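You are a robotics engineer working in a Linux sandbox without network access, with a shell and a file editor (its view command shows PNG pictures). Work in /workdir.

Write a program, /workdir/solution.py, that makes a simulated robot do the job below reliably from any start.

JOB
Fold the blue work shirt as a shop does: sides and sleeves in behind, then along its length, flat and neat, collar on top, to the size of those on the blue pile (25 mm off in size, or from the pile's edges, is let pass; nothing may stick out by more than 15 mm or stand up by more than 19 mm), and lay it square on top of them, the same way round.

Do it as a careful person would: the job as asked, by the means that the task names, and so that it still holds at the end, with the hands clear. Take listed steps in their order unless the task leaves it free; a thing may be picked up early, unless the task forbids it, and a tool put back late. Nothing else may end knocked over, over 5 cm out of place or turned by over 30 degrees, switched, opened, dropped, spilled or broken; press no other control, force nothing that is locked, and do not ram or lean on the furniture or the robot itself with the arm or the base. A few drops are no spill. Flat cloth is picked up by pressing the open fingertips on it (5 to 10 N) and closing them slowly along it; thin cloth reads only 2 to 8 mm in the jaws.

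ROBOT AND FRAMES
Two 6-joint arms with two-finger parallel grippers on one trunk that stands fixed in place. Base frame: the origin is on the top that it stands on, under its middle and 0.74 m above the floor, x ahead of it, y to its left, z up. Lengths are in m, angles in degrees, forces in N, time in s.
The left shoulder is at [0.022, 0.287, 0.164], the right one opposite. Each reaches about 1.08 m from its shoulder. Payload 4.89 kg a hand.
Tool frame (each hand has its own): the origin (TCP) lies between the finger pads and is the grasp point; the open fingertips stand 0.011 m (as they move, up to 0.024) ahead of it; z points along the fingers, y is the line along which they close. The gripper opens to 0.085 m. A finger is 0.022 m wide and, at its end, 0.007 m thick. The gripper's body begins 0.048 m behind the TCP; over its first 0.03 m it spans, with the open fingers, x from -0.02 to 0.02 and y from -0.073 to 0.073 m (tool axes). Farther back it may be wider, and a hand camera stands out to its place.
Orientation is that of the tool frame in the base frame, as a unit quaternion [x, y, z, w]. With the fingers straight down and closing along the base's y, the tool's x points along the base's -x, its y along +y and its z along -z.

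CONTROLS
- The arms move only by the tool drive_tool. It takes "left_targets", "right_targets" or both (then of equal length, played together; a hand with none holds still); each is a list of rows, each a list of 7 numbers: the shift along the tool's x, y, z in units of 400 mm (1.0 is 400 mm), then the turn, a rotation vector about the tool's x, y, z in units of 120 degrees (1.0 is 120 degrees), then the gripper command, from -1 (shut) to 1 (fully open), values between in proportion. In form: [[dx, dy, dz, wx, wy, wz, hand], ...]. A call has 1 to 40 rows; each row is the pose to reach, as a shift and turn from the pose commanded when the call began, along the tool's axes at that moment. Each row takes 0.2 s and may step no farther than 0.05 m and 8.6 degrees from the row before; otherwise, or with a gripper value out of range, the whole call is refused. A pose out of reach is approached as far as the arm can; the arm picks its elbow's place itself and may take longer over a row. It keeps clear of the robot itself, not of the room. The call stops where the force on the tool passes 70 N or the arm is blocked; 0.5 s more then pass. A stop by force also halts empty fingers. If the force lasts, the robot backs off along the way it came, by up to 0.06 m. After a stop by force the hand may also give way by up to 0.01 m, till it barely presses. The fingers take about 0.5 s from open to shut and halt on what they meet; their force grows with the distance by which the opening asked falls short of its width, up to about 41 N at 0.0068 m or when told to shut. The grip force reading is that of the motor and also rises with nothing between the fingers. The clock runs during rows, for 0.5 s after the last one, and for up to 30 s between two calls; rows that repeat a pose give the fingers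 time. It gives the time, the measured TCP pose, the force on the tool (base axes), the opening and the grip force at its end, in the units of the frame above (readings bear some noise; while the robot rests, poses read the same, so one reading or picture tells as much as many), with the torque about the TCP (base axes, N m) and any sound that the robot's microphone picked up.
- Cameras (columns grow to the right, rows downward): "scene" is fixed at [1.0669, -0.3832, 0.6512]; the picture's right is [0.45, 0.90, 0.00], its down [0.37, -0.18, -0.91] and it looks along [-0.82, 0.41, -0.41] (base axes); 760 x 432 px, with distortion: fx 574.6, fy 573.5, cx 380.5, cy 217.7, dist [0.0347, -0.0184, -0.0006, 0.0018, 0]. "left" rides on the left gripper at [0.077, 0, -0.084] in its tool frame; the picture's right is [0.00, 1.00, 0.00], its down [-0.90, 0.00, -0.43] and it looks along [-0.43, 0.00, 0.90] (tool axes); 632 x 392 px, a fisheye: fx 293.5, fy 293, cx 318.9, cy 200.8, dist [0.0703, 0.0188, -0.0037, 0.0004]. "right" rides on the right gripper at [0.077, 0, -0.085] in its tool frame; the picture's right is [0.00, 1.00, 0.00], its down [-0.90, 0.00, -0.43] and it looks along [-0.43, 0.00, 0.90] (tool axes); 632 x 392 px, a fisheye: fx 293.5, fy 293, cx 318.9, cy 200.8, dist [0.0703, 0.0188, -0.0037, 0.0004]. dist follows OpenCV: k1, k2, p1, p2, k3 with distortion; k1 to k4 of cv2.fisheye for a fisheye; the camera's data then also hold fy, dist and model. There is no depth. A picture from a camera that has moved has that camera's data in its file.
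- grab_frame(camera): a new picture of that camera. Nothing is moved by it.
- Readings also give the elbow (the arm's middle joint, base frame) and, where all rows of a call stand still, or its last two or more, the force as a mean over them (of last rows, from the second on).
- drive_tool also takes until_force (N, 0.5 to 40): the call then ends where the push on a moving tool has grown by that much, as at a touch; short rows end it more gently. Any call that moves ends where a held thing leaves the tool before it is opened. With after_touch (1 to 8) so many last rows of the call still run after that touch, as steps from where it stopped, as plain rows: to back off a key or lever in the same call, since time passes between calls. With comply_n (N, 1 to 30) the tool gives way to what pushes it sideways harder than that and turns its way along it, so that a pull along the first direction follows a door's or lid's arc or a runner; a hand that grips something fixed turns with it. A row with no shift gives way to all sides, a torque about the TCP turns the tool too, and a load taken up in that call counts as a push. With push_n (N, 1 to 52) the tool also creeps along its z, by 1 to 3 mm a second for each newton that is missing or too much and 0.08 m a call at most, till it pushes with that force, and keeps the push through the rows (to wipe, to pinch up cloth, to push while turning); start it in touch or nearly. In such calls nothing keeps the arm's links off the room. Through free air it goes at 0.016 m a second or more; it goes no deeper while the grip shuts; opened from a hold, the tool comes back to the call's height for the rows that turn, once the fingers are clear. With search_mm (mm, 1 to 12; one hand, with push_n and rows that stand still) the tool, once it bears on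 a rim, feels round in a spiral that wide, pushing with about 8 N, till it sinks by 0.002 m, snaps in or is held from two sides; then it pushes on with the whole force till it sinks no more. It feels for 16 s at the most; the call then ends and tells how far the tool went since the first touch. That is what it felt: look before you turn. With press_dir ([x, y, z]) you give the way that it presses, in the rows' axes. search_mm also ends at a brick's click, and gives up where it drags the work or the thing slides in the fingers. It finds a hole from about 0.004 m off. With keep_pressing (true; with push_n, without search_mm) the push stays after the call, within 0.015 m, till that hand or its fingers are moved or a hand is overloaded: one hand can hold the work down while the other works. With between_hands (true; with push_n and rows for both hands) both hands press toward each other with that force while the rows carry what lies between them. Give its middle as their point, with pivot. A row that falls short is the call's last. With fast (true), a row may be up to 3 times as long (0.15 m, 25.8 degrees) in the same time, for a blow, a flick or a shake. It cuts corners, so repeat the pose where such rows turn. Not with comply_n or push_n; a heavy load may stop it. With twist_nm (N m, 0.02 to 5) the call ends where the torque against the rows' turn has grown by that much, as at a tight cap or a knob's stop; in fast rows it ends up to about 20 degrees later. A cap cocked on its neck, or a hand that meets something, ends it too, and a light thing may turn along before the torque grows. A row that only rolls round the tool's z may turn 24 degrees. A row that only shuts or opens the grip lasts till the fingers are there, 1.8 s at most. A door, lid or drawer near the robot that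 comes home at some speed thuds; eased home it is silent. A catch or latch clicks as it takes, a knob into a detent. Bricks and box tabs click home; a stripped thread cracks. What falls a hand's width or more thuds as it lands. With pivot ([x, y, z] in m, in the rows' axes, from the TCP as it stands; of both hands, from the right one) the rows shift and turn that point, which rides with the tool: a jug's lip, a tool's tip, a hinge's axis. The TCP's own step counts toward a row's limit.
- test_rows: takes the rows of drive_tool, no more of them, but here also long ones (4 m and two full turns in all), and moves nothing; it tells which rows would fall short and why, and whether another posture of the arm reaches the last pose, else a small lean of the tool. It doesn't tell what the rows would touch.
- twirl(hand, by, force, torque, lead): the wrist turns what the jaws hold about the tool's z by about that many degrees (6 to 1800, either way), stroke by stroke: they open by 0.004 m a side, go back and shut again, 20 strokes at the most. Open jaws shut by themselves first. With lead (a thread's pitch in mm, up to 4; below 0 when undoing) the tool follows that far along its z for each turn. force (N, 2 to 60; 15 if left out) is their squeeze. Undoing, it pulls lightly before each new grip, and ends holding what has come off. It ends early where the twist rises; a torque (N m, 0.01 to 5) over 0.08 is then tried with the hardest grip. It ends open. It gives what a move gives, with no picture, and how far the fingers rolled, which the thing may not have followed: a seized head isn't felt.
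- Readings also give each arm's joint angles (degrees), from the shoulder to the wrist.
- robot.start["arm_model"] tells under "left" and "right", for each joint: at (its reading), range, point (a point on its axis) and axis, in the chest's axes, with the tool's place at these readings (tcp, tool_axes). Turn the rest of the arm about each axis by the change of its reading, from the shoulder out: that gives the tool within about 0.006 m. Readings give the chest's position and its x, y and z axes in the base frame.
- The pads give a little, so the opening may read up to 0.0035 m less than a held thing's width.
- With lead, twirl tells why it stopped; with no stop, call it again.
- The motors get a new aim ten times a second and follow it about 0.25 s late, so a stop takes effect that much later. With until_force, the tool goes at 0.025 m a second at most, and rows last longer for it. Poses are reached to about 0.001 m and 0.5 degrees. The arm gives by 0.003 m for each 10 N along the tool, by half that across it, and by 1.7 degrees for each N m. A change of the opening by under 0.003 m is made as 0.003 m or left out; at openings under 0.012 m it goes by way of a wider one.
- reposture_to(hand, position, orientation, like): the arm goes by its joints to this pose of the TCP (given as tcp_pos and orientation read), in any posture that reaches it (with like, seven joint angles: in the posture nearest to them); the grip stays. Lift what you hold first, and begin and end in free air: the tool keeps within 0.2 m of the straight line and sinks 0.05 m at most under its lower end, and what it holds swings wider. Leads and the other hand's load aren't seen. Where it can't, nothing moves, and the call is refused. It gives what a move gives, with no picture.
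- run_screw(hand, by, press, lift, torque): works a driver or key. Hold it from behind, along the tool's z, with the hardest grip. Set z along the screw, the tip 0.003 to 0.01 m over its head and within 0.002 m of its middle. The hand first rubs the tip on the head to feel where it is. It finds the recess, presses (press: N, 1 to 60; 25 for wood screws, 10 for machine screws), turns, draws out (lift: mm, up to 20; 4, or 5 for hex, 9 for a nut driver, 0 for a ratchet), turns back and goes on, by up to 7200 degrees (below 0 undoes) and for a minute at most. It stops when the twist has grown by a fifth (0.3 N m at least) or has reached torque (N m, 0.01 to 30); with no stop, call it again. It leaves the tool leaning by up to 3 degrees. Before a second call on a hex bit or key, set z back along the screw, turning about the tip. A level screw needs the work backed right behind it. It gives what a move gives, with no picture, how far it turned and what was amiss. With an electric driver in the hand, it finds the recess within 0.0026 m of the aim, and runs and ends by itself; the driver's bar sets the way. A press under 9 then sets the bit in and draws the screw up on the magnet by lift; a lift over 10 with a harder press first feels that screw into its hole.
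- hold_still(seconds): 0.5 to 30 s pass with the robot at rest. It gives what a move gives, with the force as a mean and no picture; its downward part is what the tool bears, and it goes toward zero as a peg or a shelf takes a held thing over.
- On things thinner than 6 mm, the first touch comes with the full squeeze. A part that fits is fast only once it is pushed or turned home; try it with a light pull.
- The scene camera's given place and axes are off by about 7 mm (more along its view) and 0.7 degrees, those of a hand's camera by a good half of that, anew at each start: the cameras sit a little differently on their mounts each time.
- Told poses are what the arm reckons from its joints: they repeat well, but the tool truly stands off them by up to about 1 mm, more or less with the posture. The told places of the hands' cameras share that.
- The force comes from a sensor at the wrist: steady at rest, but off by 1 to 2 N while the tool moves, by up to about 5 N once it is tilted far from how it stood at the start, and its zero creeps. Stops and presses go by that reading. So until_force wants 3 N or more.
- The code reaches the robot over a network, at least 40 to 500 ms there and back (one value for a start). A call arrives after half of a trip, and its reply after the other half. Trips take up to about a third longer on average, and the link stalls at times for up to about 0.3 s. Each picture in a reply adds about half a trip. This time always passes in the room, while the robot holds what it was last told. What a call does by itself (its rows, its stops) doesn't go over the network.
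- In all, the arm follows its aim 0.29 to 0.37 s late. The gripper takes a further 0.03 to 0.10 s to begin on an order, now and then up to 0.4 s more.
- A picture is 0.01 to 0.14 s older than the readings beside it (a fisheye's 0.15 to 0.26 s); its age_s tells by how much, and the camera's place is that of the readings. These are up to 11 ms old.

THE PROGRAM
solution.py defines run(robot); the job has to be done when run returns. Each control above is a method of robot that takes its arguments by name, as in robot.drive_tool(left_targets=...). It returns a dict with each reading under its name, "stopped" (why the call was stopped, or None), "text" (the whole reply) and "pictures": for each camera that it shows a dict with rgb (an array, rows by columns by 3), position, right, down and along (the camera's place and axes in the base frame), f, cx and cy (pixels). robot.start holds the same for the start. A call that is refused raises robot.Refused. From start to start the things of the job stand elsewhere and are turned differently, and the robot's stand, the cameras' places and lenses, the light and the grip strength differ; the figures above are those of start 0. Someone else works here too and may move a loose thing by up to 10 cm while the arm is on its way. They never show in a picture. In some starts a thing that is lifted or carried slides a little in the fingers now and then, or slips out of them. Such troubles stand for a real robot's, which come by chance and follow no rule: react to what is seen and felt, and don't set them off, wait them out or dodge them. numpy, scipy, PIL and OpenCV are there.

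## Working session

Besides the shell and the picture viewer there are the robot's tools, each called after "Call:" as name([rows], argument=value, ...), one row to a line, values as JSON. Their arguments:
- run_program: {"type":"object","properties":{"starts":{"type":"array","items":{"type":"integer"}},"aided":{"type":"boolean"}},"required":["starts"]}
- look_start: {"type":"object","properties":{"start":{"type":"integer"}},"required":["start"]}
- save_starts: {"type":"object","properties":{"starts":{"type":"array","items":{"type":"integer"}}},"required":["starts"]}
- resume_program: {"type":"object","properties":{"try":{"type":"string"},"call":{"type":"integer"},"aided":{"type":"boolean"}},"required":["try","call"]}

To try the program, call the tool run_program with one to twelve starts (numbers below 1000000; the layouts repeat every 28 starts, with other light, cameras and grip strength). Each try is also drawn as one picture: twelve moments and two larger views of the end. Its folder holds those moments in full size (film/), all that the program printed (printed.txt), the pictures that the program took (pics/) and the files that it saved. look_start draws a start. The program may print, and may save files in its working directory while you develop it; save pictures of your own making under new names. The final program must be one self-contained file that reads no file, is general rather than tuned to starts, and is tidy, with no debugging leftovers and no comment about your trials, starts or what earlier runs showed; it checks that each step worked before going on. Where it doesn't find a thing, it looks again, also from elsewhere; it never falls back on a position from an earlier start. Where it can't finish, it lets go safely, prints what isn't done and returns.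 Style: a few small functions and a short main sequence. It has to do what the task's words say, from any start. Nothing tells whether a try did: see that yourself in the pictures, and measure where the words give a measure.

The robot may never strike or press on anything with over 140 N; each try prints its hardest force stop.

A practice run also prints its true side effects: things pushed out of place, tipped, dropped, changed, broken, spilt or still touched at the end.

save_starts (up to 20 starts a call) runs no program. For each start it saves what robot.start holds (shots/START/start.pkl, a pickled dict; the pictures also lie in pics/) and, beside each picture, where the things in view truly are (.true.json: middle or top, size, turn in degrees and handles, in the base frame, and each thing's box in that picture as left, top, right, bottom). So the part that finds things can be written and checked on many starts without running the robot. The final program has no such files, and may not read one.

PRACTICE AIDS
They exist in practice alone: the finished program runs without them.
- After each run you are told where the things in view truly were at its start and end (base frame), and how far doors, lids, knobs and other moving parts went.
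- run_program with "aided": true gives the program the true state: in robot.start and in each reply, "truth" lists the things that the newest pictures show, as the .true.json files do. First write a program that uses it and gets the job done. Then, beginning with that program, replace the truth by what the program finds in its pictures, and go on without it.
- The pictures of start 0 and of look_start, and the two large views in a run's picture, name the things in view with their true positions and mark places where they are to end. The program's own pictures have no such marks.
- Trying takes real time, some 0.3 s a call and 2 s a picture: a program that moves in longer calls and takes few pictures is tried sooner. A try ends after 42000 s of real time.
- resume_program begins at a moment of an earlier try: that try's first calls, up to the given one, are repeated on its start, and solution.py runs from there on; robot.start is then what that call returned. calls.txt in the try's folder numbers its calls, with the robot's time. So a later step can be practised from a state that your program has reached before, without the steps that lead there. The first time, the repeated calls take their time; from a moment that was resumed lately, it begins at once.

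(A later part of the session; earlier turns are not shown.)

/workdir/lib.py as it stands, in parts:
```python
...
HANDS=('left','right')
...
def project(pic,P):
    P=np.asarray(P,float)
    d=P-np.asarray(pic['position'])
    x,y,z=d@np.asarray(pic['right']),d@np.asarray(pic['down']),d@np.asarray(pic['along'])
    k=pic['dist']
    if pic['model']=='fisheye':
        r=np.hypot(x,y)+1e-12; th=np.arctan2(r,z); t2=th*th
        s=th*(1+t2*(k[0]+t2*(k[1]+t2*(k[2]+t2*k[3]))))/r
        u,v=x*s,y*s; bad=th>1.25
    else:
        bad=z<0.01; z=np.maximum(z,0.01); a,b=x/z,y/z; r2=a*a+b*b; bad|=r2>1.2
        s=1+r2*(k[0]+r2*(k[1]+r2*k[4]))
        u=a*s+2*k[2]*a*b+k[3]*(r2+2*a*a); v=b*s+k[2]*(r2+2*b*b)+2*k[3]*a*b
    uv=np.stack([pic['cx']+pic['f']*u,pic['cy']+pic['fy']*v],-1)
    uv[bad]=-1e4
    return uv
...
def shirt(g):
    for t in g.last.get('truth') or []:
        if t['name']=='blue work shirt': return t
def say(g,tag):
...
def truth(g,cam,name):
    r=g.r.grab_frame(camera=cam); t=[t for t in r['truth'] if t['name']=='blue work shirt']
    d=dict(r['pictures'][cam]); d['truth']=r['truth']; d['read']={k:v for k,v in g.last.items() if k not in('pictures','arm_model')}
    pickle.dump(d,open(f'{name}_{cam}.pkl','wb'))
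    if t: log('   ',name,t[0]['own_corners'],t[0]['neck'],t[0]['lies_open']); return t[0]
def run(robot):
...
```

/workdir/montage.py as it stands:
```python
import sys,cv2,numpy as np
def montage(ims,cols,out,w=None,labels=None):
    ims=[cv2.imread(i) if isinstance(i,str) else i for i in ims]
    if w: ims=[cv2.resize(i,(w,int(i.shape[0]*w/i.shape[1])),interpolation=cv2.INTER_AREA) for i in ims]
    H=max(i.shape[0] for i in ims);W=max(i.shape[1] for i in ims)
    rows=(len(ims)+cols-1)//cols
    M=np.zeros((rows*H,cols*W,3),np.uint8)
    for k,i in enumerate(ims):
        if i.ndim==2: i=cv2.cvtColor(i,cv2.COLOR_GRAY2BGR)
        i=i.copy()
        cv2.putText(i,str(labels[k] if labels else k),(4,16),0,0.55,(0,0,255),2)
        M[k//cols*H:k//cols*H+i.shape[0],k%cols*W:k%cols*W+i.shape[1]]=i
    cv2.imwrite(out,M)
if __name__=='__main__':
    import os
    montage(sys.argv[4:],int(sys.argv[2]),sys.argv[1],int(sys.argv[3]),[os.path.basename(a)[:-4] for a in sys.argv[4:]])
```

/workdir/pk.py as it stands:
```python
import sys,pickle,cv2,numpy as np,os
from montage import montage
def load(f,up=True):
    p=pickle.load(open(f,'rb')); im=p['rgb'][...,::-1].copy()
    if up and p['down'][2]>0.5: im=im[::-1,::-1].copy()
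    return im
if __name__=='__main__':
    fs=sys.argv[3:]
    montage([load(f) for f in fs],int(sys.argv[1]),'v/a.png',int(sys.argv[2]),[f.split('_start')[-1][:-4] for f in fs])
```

View /workdir/v/b.png

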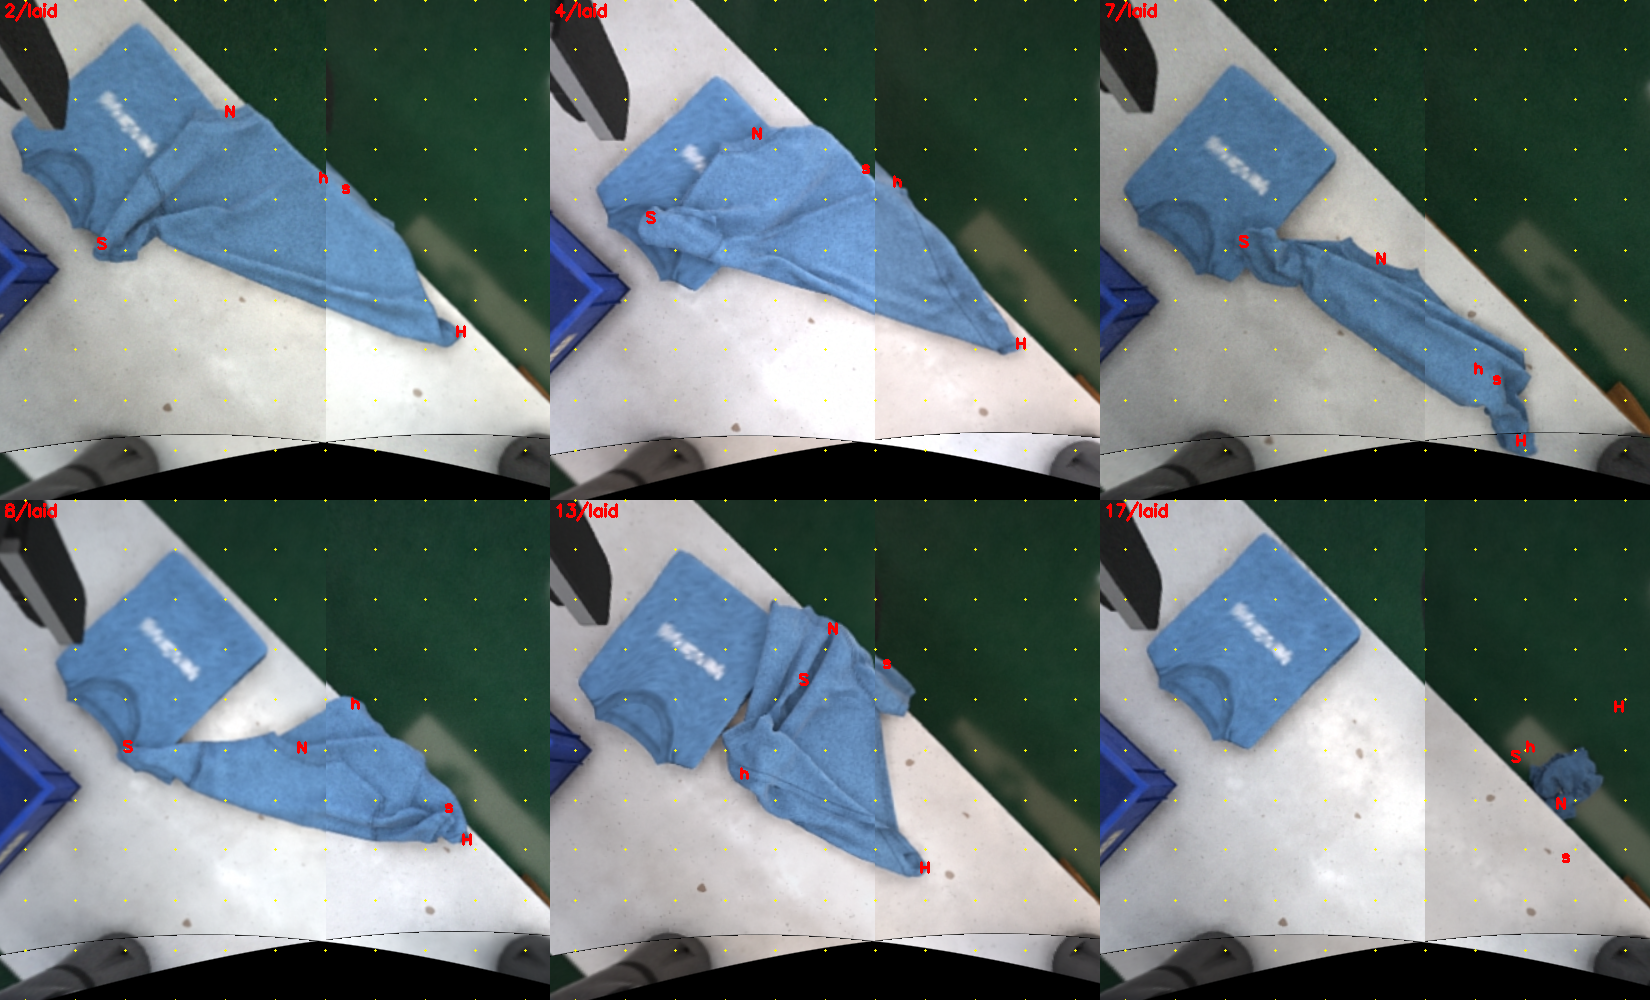

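```bash
cd /workdir && python3 pk.py 3 600 runs/009_start2/h0_left.pkl runs/009_start2/h1_right.pkl runs/009_start2/taut_scene.pkl runs/009_start4/h0_left.pkl runs/009_start4/h1_right.pkl runs/009_start4/taut_scene.pkl runs/009_start2/taut_left.pkl runs/009_start2/taut_right.pkl runs/009_start2/h1near_right.pkl
```

```text
(no output)
```

View /workdir/v/a.png

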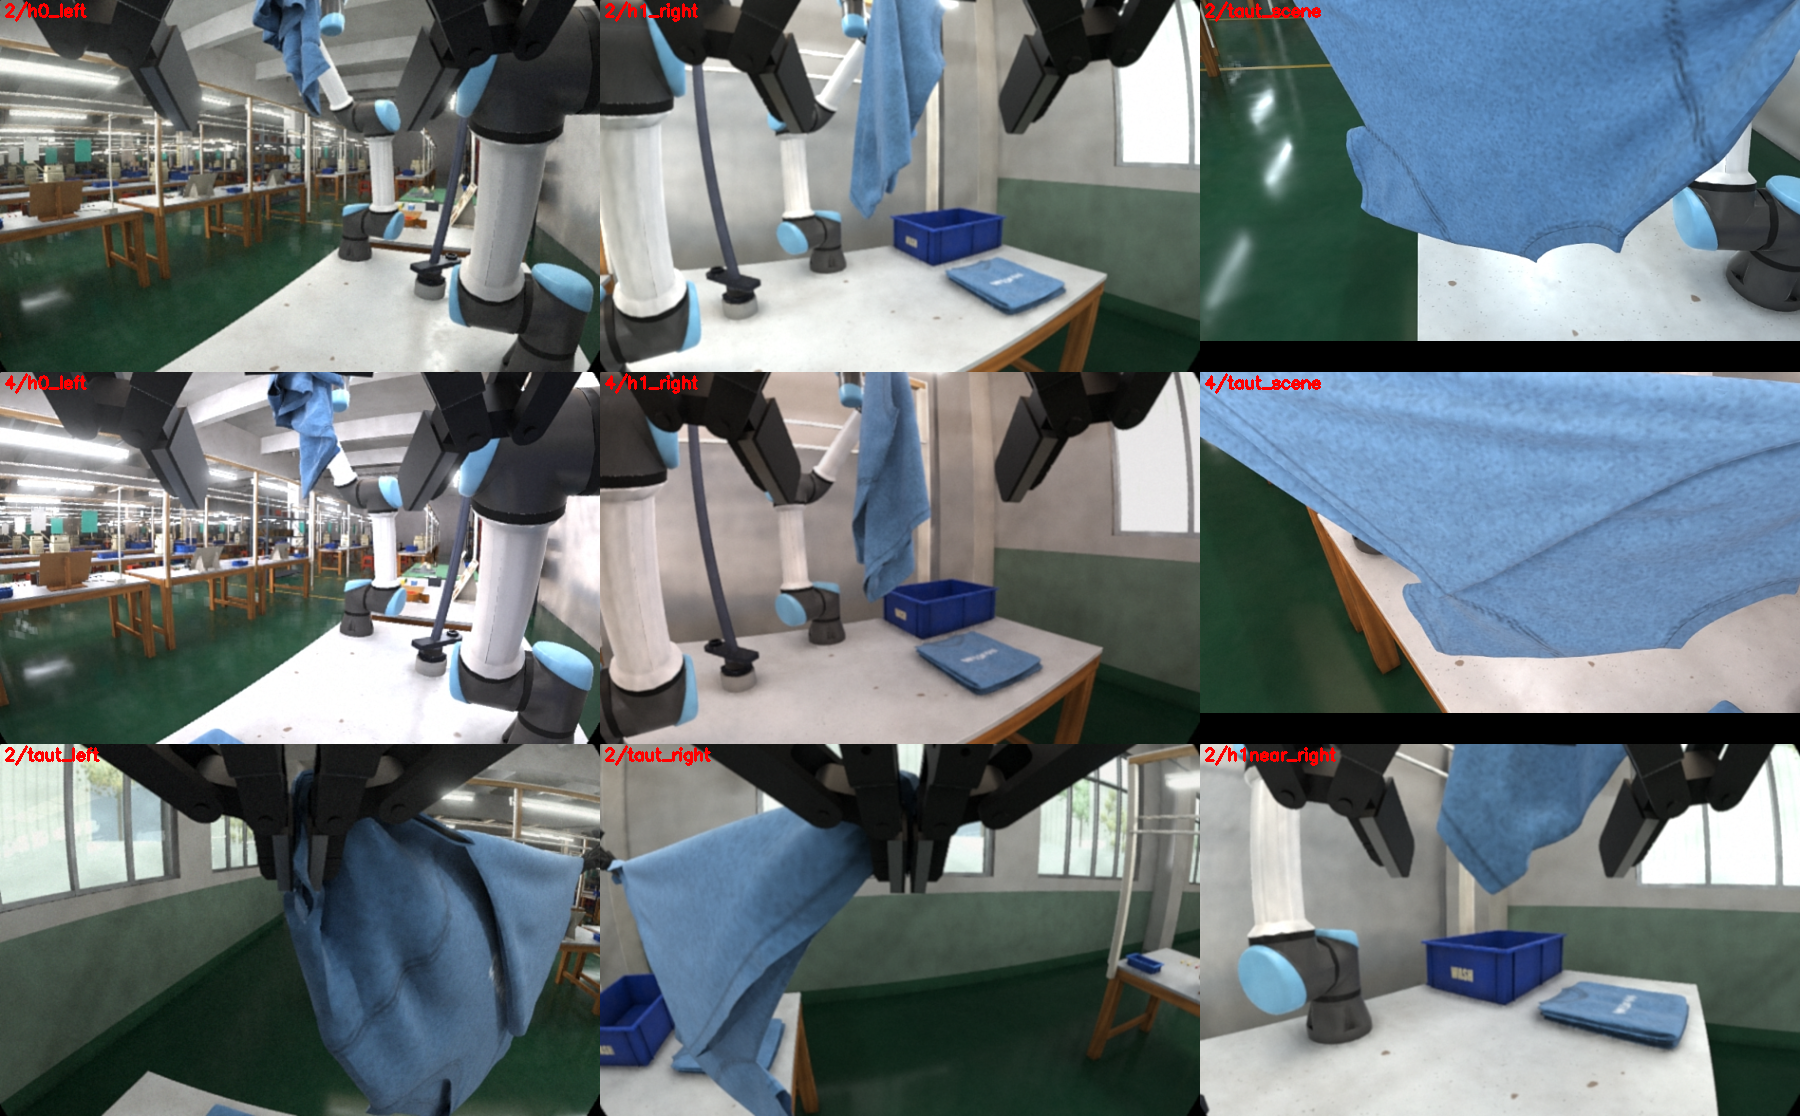

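```bash
cd /workdir && ls runs/005_start0 && cat > uv.py <<'EOF'
from lib import *
from montage import montage
import sys
S=np.sqrt(.5)
def xy(u,v): return (u-v)*S,(u+v)*S
def uvtop(fs,u0=-0.25,u1=1.25,v0=-0.55,v1=0.45,res=0.003,z=0.0,grid=True,marks=True):
    ps=[pickle.load(open(f,'rb')) if isinstance(f,str) else f for f in fs]
    V,U=np.meshgrid(np.arange(v1,v0,-res),np.arange(u0,u1,res),indexing='ij'); X,Y=xy(U,V)
    P=np.stack([X,Y,np.full_like(X,z)],-1); o=[];d=[]
    for p in ps:
        m=project(p,P).astype(np.float32); i=cv2.remap(p['rgb'],m[...,0],m[...,1],cv2.INTER_LINEAR); o.append(i)
        d.append(np.hypot(X-p['position'][0],Y-p['position'][1])+9*(i.sum(2)==0)+1.0*(i.max(2)<50))
    im=np.take_along_axis(np.array(o),np.argmin(d,0)[None,...,None],0)[0][...,::-1].copy()
    f=lambda u,v:(int((u-u0)/res),int((v1-v)/res))
    if grid:
      for u in range(-3,14):
        for v in range(-6,6): cv2.circle(im,f(u/10,v/10),2 if u%5==0 and v%5==0 else 1,(0,0,255) if u%5==0 and v%5==0 else (0,200,255),-1)
    for t in (ps[0].get('truth') or []) if marks else []:
        if t['name']=='blue work shirt':
            for k,c in enumerate(t['own_corners']+[t['neck']]):
                q=f((c[0]+c[1])*S,(c[1]-c[0])*S); cv2.circle(im,q,2,(0,0,255),-1); cv2.putText(im,'HhSsN'[k],(q[0]+4,q[1]),0,0.45,(0,0,255),1)
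    return im
if __name__=='__main__':
    import glob
    montage([uvtop(glob.glob(f'{a}_[lr]*.pkl')) for a in sys.argv[1:]],3,'v/a.png',labels=[a.split('_start')[-1] for a in sys.argv[1:]])
EOF
python3 uv.py $(for i in 0 1 2 3 4 5 6 7 8 9 10 11; do echo runs/005_start$i/a; done)
python3 - <<'EOF'
import json,numpy as np
S=.5**.5
for i in range(28):
    T=json.load(open(f'/workdir/shots/{i}/pics/000_scene.true.json'))['things']
    import glob
    T=sum([json.load(open(f))['things'] for f in glob.glob(f'/workdir/shots/{i}/pics/*.true.json')],[])
    p=[t for t in T if t['name'].startswith('folded')]; names=set(t['name'] for t in T)
    if p:
        c=p[0]['centre']; print(i,round((c[0]+c[1])*S,2),round((c[1]-c[0])*S,2),p[0]['yaw'],p[0]['size'],len(names))
    else: print(i,names)
EOF
```

```text
a_left.pkl
a_right.pkl
a_scene.pkl
calls.txt
film
film.png
pics
printed.txt
solution.py
0 0.59 -0.17 58.0 [0.286, 0.372, 0.02] 2
1 0.65 -0.23 55.0 [0.286, 0.372, 0.02] 2
2 0.8 -0.22 41.0 [0.286, 0.372, 0.02] 2
3 0.6 -0.24 48.0 [0.286, 0.372, 0.02] 2
4 0.69 -0.19 44.0 [0.286, 0.372, 0.02] 2
5 0.65 0.29 89.0 [0.286, 0.372, 0.02] 2
6 0.77 -0.17 47.0 [0.286, 0.372, 0.02] 2
7 0.72 -0.17 50.0 [0.286, 0.372, 0.02] 2
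8 0.72 -0.24 44.0 [0.286, 0.372, 0.02] 2
9 0.78 -0.23 39.0 [0.286, 0.372, 0.02] 2
10 0.56 -0.16 39.0 [0.286, 0.372, 0.02] 2
11 0.76 -0.27 53.0 [0.286, 0.372, 0.02] 2
12 0.67 0.26 91.0 [0.286, 0.372, 0.02] 2
13 0.73 -0.19 52.0 [0.286, 0.372, 0.02] 2
14 0.69 -0.17 43.0 [0.286, 0.372, 0.02] 2
15 0.79 -0.29 45.0 [0.286, 0.372, 0.02] 2
16 0.74 -0.28 37.0 [0.286, 0.372, 0.02] 2
17 0.74 -0.25 45.0 [0.286, 0.372, 0.02] 2
18 0.64 -0.16 47.0 [0.286, 0.372, 0.02] 2
19 0.68 -0.28 39.0 [0.286, 0.372, 0.02] 2
20 0.62 -0.27 46.0 [0.286, 0.372, 0.02] 2
21 0.59 -0.21 50.0 [0.286, 0.372, 0.02] 2
22 0.46 -0.17 43.0 [0.286, 0.372, 0.02] 2
23 0.72 -0.2 53.0 [0.286, 0.372, 0.02] 2
24 0.74 -0.24 50.0 [0.286, 0.372, 0.02] 2
25 0.7 -0.27 38.0 [0.286, 0.372, 0.02] 2
26 0.6 -0.22 55.0 [0.286, 0.372, 0.02] 2
27 0.67 -0.19 49.0 [0.286, 0.372, 0.02] 2
```

View /workdir/v/a.png

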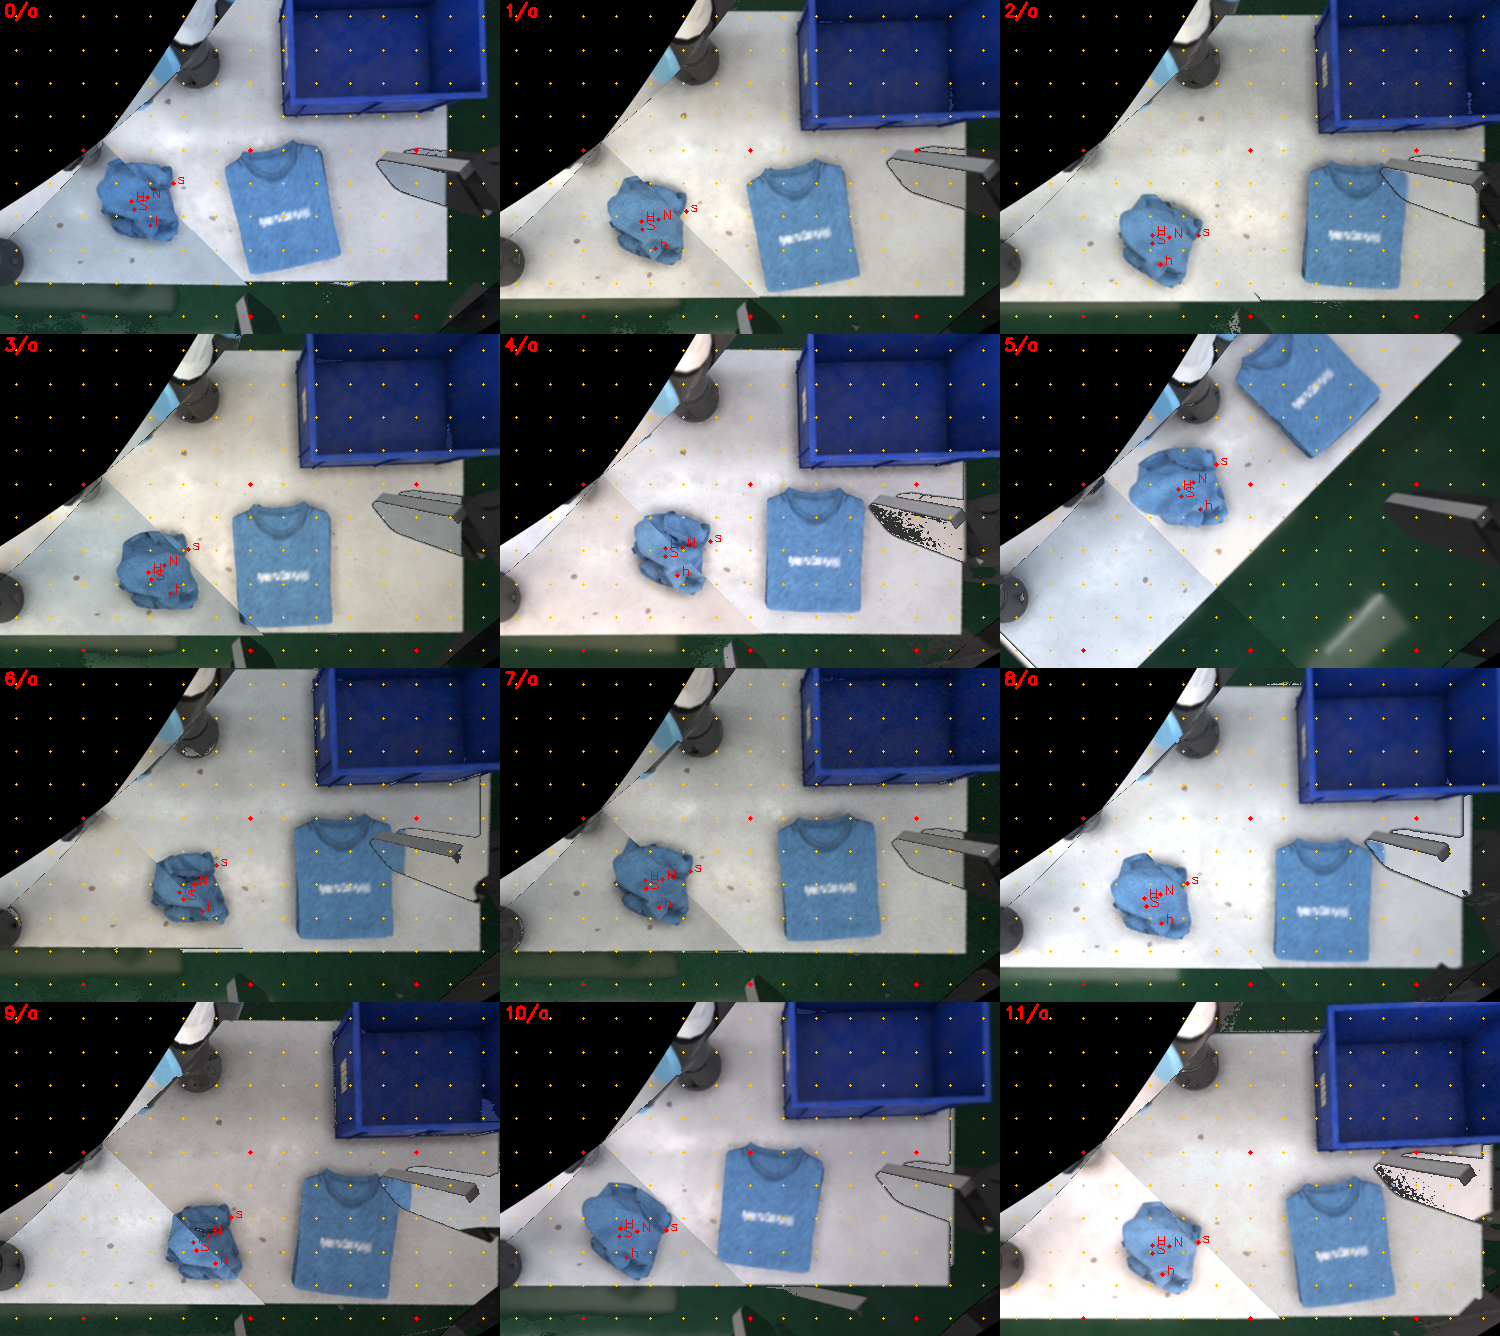

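```bash
cd /workdir && cat e4.py | head -60; for r in runs/008_start2 runs/008_start4 runs/008_start7; do head -12 $r/log.txt | cut -c1-220; done; head -c 1500 runs/009_start2/calls.txt; python3 - <<'EOF'
import pickle
p=pickle.load(open('/workdir/runs/009_start2/h1took_right.pkl','rb')); print(p['read']['text']); print(p.keys())
EOF
```

```text
def pinch(g,h,p,yaw,w,style,z0=0.0):
    R=down(near_yaw(h,p,yaw)); x,y=p[:2]
    g.go(**{h:[((x,y,0.17),R,cmd(w)),((x,y,z0+tip(w)+0.02),),((x,y,z0+tip(w)+0.003),)]},step=[0.049,0.04,0.01])
    say(g,'at')
    if style==0:
        g.play({h:[(g.p[h],R,cmd(w))]*4+[(g.p[h],R,cmd(v)) for v in np.linspace(w,0,7)[1:]]},push_n=7)
    else:
        d={1:0.001,2:-0.001}[style]
        g.play({h:[(np.array([x,y,z0+tip(w)+d]),R,cmd(w))]*2+[(np.array([x,y,z0+tip(v)+d+0.0003*(i%2)]),R,cmd(v)) for i,v in enumerate(np.linspace(w,0,7)[1:])]})
    say(g,'pinched')
def truth(g,cam,name):
    r=g.r.grab_frame(camera=cam); t=[t for t in r['truth'] if t['name']=='blue work shirt']
    d=dict(r['pictures'][cam]); d['truth']=r['truth']; pickle.dump(d,open(f'{name}_{cam}.pkl','wb'))
    if t: print('   ',name,t[0]['own_corners'],t[0]['neck'],t[0]['lies_open']); return t[0]
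def lift_and_lay(g,h,tag,keep=False):
    s=SIDE[h]; o=OTHER[h]
    top=(0.38,0.03*s,1.02); yaw=heading(h,top); p=g.p[h]
    g.go(**{h:[((p[0],p[1],0.2),),((top[0],top[1],0.65),down(yaw,55)),(top,down(yaw,100))],
            o:[((0.5,-0.35*s,0.4),),((0.55,-0.45*s,0.45),down(50*s,30)),((0.55,-0.45*s,0.45),down(105*s,65))]},step=0.049,hold=2)
    say(g,'up'); t=truth(g,o,tag+'up'); g.snap('scene',tag+'up')
    C=np.array(t['own_corners']); k=int(np.argmin(C[:,2]))
    q=(0.42,0.27*s,0.70)
    g.go(**{h:[((0.38,0.03*s,0.93),),(q,down(-55*s,55))],o:[((0.52,-0.35*s,0.4),down(70*s,30)),((0.42,-0.12*s,0.3),down(60*s,-10))]},step=0.04)
    say(g,'laid'); t=truth(g,o,tag+'laid'); g.snap('scene',tag+'laid')
    C=np.array(t['own_corners']); c=np.array(t['centre']); d=(c-C[k])[:2]; d/=np.linalg.norm(d)
    return C[k][:2],d
def run(robot):
    g=Rig(robot); t=shirt(g)
    lane={0.339:0,0.319:1,0.273:2,0.306:3,0.363:4,0.326:5}[t['centre'][0]]
    style,w,turn,inset=[(0,0.06,0,0.025),(1,0.05,0,0.02),(2,0.05,0,0.01),(0,0.06,90,0.025),(1,0.05,90,0.025),(2,0.07,90,0.03)][lane]
    print(lane,style,w,turn,inset)
    c=np.array(t['centre'])[:2]; S=np.array(t['own_corners'][3])[:2]; d=(c-S)/np.linalg.norm(c-S)
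    ang=lambda d:np.degrees(np.arctan2(d[1],d[0]))+turn
    g.go(left=[((S[0]+0.02,S[1],0.22),down(0,0))]); truth(g,'left','heap')
    pinch(g,'left',S+d*inset,ang(d),w,style)
    p,d=lift_and_lay(g,'left','a')
    pinch(g,'right',p+d*inset,ang(d),w,style)
    g.go(left=[((0.42,0.2,0.5),down(-30,40)),(None,None,1),((0.45,0.35,0.55),down(-30,10))],right=[(g.p['right']+[0,0,0.1],),(None,),(None,)])
    p,d=lift_and_lay(g,'right','b')
    pinch(g,'left',p+d*inset,ang(d),w,style)
    g.go(left=[(g.p['left']+[0,0,0.2],),((0.6,0.35,0.55),down(-20,40))],right=[(None,),((0.5,-0.45,0.55),down(20,40))],hold=2)
    say(g,'both'); truth(g,'scene','both');truth(g,'left','both');truth(g,'right','both')
1 5.4 s drive_tool
2 10.6 s drive_tool
3 10.8 s grab_frame
4 11.2 s grab_frame
5 13.8 s drive_tool
6 14.0 s grab_frame
7 17.4 s drive_tool
8 17.6 s grab_frame
9 24.4 s drive_tool
10 24.6 s grab_frame
11 24.9 s grab_frame
12 28.0 s drive_tool
13 28.2 s grab_frame
14 31.1 s drive_tool
15 31.3 s grab_frame
16 35.1 s drive_tool
17 38.2 s drive_tool
18 38.4 s grab_frame
19 38.7 s grab_frame
20 39.0 s grab_frame
21 48.3 s drive_tool
22 48.5 s grab_frame
23 48.8 s grab_frame
24 49.2 s grab_frame
time_s: 31.1
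left_tcp_pos: [0.4191, 0.0804, 0.9999]
left_orientation: [0.251, 0.627, -0.274, 0.685]
left_wrist_force: [-1.2, -0.1, 0.3]
left_torque: [0.17, 0.11, -0.01]
left_gripper_width: 0.0043
left_grip_force: 4.6
left_joint angles: [11.3, -4.9, 0.0, 46.8, 137.8, 57.9, 3.2]
left_elbow: [0.023, 0.4201, 0.5869]
right_tcp_pos: [0.3722, 0.0955, 0.3048]
right_orientation: [-0.557, 0.663, 0.323, 0.382]
right_wrist_force: [4.0, -4.8, 0.4]
right_torque: [0.27, 0.2, 0.57]
right_gripper_width: 0.0348
right_grip_force: 0.0
right_joint angles: [29.3, 1.7, 0.0, 125.5, 174.6, 47.7, -31.5]
right_elbow: [0.0669, -0.4079, 0.589]
right joints allow a turn about the tool's z of: [200.0, -140.0]
chest position: [-0.0001, 0.0001, 0.1639]
chest axes: [[1.0, 0.0, 0.0], [0.0, 1.0, 0.0], [0.0, 0.0, 1.0]]
dict_keys(['position', 'right', 'down', 'along', 'f', 'cx', 'cy', 'fy', 'dist', 'model', 'age_s', 'rgb', 'truth', 'read'])head: cannot open 'runs/008_start2/log.txt' for reading: No such file or directory
head: cannot open 'runs/008_start4/log.txt' for reading: No such file or directory
head: cannot open 'runs/008_start7/log.txt' for reading: No such file or directory
```

```bash
cd /workdir && for r in runs/008_start2 runs/008_start4 runs/008_start7; do head -12 $r/printed.txt | cut -c1-200; done; python3 - <<'EOF'
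import pickle,numpy as np,cv2
from uv import *
# colour statistics for shirt / crate / table / floor / robot caps in the survey views
for i in range(12):
    ps=[pickle.load(open(f'runs/005_start{i}/a_{h}.pkl','rb')) for h in HANDS]
    T=ps[0]['truth']; pile=[t for t in T if t['name'].startswith('folded')][0]['centre']
    out=[]
    for p in ps:
        def col(P):
            u=project(p,np.array([P]))[0].astype(int)
            if not(5<u[0]<627 and 5<u[1]<387): return None
            return np.median(p['rgb'][u[1]-4:u[1]+5,u[0]-4:u[0]+5].reshape(-1,3),0).astype(int).tolist()
        out.append([col((pile[0]+0.06,pile[1]-0.06,0.04)),col((*xy(0.45,0.05),0)),col((*xy(0.4,-0.52),0)),col((*xy(0.8,0.25),0.1))])
    print(i,out)
EOF
```

```text
0 0 0.06 0 0.025
    heap [[0.329, -0.034, 0.055], [0.408, -0.079, 0.002], [0.345, -0.053, 0.001], [0.427, 0.063, 0.001]] [0.369, -0.003, 0.004] 0.13
at t 8.2 wall 47 | l [0.4093, 0.0451, 0.0245] w0.06 F[-1.2, 0.8, 9.6] | r [0.5347, -0.1685, 0.3489] w0.0853 F[0.1, -0.2, -0.1] 
pinched t 12.3 wall 172 | l [0.4096, 0.0448, 0.0293] w0.0067 F[-0.5, 0.6, 6.2] | r [0.5347, -0.1685, 0.3489] w0.0853 F[0.1, -0.2, 0.1] 
up t 18.7 wall 325 | l [0.3793, 0.0263, 1.0171] w0.0061 F[-0.6, 0.3, 1.1] | r [0.5504, -0.45, 0.4497] w0.0853 F[4.1, -5.0, 2.0] 
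    aup [[0.428, -0.015, 0.925], [0.386, 0.064, 0.768], [0.463, 0.018, 0.472], [0.403, 0.016, 0.997]] [0.366, 0.019, 0.812] 0.08
laid t 23.4 wall 436 | l [0.4189, 0.268, 0.6985] w0.0061 F[-0.6, -0.4, -0.7] | r [0.4196, -0.1197, 0.2999] w0.0853 F[0.2, 0.2, -0.1] 
    alaid [[0.459, 0.231, 0.574], [0.417, 0.313, 0.422], [0.494, 0.292, 0.123], [0.43, 0.272, 0.664]] [0.398, 0.275, 0.462] 0.08
at t 28.0 wall 539 | l [0.419, 0.2678, 0.6984] w0.0061 F[-0.6, -0.3, -0.8] | r [0.4743, 0.2762, 0.0216] w0.0597 F[0.8, -0.2, 0.2] 
pinched t 32.1 wall 609 | l [0.419, 0.2678, 0.6985] w0.0061 F[-1.2, -0.5, -0.9] | r [0.4746, 0.2765, 0.0239] w0.0104 F[0.0, 0.0, 1.0] stopped in row 9 (right hand): the held thing left the tool; the c
  resync right 0.9159 None
  resync left 0.129 None
1 1 0.05 0 0.02
    heap [[0.311, 0.037, 0.055], [0.395, 0.005, 0.002], [0.329, 0.021, 0.001], [0.391, 0.149, 0.001]] [0.345, 0.075, 0.004] 0.13
at t 7.0 wall 28 | l [0.3801, 0.1323, 0.0263] w0.0492 F[-0.6, -0.1, 7.2] | r [0.526, -0.1956, 0.3652] w0.0852 F[0.1, -0.1, -0.1] 
pinched t 14.3 wall 241 | l [0.3799, 0.1329, 0.028] w0.0087 F[-2.2, 1.1, 9.2] | r [0.526, -0.1955, 0.3652] w0.0852 F[0.1, -0.1, -0.2] 
up t 20.5 wall 374 | l [0.3805, 0.0302, 1.0196] w0.0045 F[-0.4, 0.7, 4.9] | r [0.5503, -0.45, 0.45] w0.0852 F[0.5, 0.5, -2.0] 
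    aup [[0.408, 0.007, 0.899], [0.353, 0.043, 0.742], [0.419, -0.005, 0.382], [0.396, 0.02, 0.998]] [0.354, 0.023, 0.666] 0.07
laid t 24.9 wall 470 | l [0.4196, 0.2695, 0.7002] w0.0045 F[1.0, -0.3, 2.4] | r [0.4198, -0.1203, 0.3] w0.0852 F[0.1, -0.1, -0.1] 
    alaid [[0.442, 0.258, 0.553], [0.387, 0.285, 0.397], [0.455, 0.291, 0.036], [0.425, 0.275, 0.671]] [0.387, 0.28, 0.321] 0.08
at t 29.0 wall 555 | l [0.4198, 0.27, 0.7003] w0.0045 F[1.0, -0.5, 2.7] | r [0.4469, 0.2721, 0.0234] w0.0501 F[-0.1, 0.2, 0.0] 
pinched t 32.2 wall 600 | l [0.4201, 0.2702, 0.6998] w0.0045 F[1.0, -0.3, 2.6] | r [0.4469, 0.2729, 0.0251] w0.0 F[0.1, 0.2, -0.5] 
  resync right 0.9116 None
  resync left 0.1249 None
2 2 0.05 0 0.01
    heap [[0.265, -0.002, 0.055], [0.351, -0.029, 0.002], [0.284, -0.017, 0.001], [0.34, 0.114, 0.001]] [0.297, 0.038, 0.004] 0.13
at t 7.5 wall 26 | l [0.3351, 0.1055, 0.0258] w0.0508 F[-0.2, 0.7, 6.9] | r [0.5359, -0.1641, 0.3721] w0.0853 F[-0.2, 0.0, 0.1] 
pinched t 10.6 wall 121 | l [0.3352, 0.1052, 0.0277] w0.006 F[-2.1, 1.3, 13.7] | r [0.5359, -0.164, 0.372] w0.0853 F[-0.3, -0.1, 0.0] 
up t 16.6 wall 267 | l [0.3795, 0.03, 1.0203] w0.0048 F[2.7, 1.7, 4.5] | r [0.5504, -0.4504, 0.4504] w0.0853 F[1.5, 0.1, -4.7] 
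    aup [[0.417, 0.035, 0.911], [0.356, 0.028, 0.746], [0.423, -0.019, 0.395], [0.402, 0.015, 1.006]] [0.396, 0.051, 0.685] 0.08
laid t 20.9 wall 351 | l [0.419, 0.2701, 0.7004] w0.0048 F[1.9, 1.5, 2.1] | r [0.4197, -0.12, 0.3002] w0.0853 F[1.1, -0.6, -0.4] 
    alaid [[0.446, 0.284, 0.568], [0.386, 0.282, 0.406], [0.454, 0.292, 0.05], [0.431, 0.266, 0.671]] [0.424, 0.312, 0.343] 0.08
at t 25.0 wall 441 | l [0.4193, 0.2702, 0.6999] w0.0048 F[2.4, 1.6, 1.6] | r [0.4491, 0.2823, 0.0236] w0.0504 F[-0.1, 1.0, -0.8] 
pinched t 32.8 wall 589 | l [0.4192, 0.2702, 0.7] w0.0048 F[2.3, 1.7, 1.7] | r [0.4496, 0.2825, 0.0245] w0.0 F[0.7, 0.1, 3.1] 
  resync right 0.9156 None
  resync left 0.1269 NoneTraceback (most recent call last):
  File "<stdin>", line 6, in <module>
IndexError: list index out of range
```

```bash
cd /workdir && python3 - <<'EOF'
import pickle,numpy as np,cv2,json,glob
from uv import *
for i in range(12):
    ps=[pickle.load(open(f'runs/005_start{i}/a_{h}.pkl','rb')) for h in HANDS]
    T=sum([json.load(open(f))['things'] for f in glob.glob(f'/workdir/shots/{i}/pics/*.true.json')],[])
    pile=[t for t in T if t['name'].startswith('folded')][0]['centre']
    out=[]
    for p in ps:
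        def col(P):
            u=project(p,np.array([P]))[0].astype(int)
            if not(5<u[0]<627 and 5<u[1]<387): return None
            return np.median(p['rgb'][u[1]-4:u[1]+5,u[0]-4:u[0]+5].reshape(-1,3),0).astype(int).tolist()
        out.append([col((pile[0]+0.06,pile[1]-0.06,0.04)),col((*xy(0.45,0.05),0)),col((*xy(0.4,-0.52),0)),col((*xy(0.8,0.25),0.1))])
    print(i,out)
EOF
python3 pk.py 4 480 runs/005_start0/a_left.pkl runs/005_start0/a_right.pkl runs/005_start5/a_left.pkl runs/005_start5/a_right.pkl runs/005_start9/a_left.pkl runs/005_start9/a_right.pkl runs/005_start11/a_left.pkl runs/005_start11/a_right.pkl
```

```text
0 [[[90, 136, 194], [214, 219, 231], [38, 68, 54], [31, 48, 116]], [[73, 117, 171], [156, 170, 184], [16, 41, 32], None]]
1 [[[96, 138, 178], [225, 224, 219], [43, 69, 52], [30, 44, 99]], [[86, 122, 155], [191, 188, 180], [19, 41, 27], None]]
2 [[[89, 132, 171], [206, 207, 201], [40, 69, 50], [25, 41, 93]], [[92, 136, 177], [198, 199, 195], [22, 50, 34], None]]
3 [[[97, 139, 174], [220, 216, 203], [40, 68, 47], [28, 44, 97]], [[72, 111, 145], [171, 177, 173], [16, 38, 25], None]]
4 [[[104, 149, 201], [231, 227, 233], [42, 72, 56], [30, 46, 110]], [[105, 142, 186], [219, 206, 202], [25, 48, 33], None]]
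5 [[[94, 137, 187], [206, 208, 217], [36, 71, 55], [89, 130, 177]], [[87, 127, 177], [175, 184, 200], [25, 59, 45], None]]
6 [[[75, 112, 149], [176, 177, 175], [32, 60, 44], [29, 41, 89]], [[78, 111, 139], [175, 172, 163], [20, 43, 28], None]]
7 [[[81, 120, 157], [185, 185, 181], [38, 65, 49], [25, 40, 92]], [[70, 101, 133], [159, 159, 155], [18, 39, 26], None]]
8 [[[96, 143, 193], [224, 228, 231], [39, 73, 56], [27, 47, 118]], [[103, 150, 203], [222, 224, 230], [27, 61, 45], None]]
9 [[[75, 108, 142], [171, 165, 163], [26, 47, 34], [27, 35, 75]], [[86, 123, 166], [193, 192, 194], [19, 41, 29], None]]
10 [[[93, 133, 182], [197, 192, 196], [36, 61, 47], [31, 44, 101]], [[82, 119, 163], [170, 168, 172], [17, 37, 27], None]]
11 [[[102, 141, 185], [217, 210, 211], [41, 72, 54], [32, 43, 96]], [[55, 52, 55], [255, 242, 239], [35, 65, 45], None]]
```

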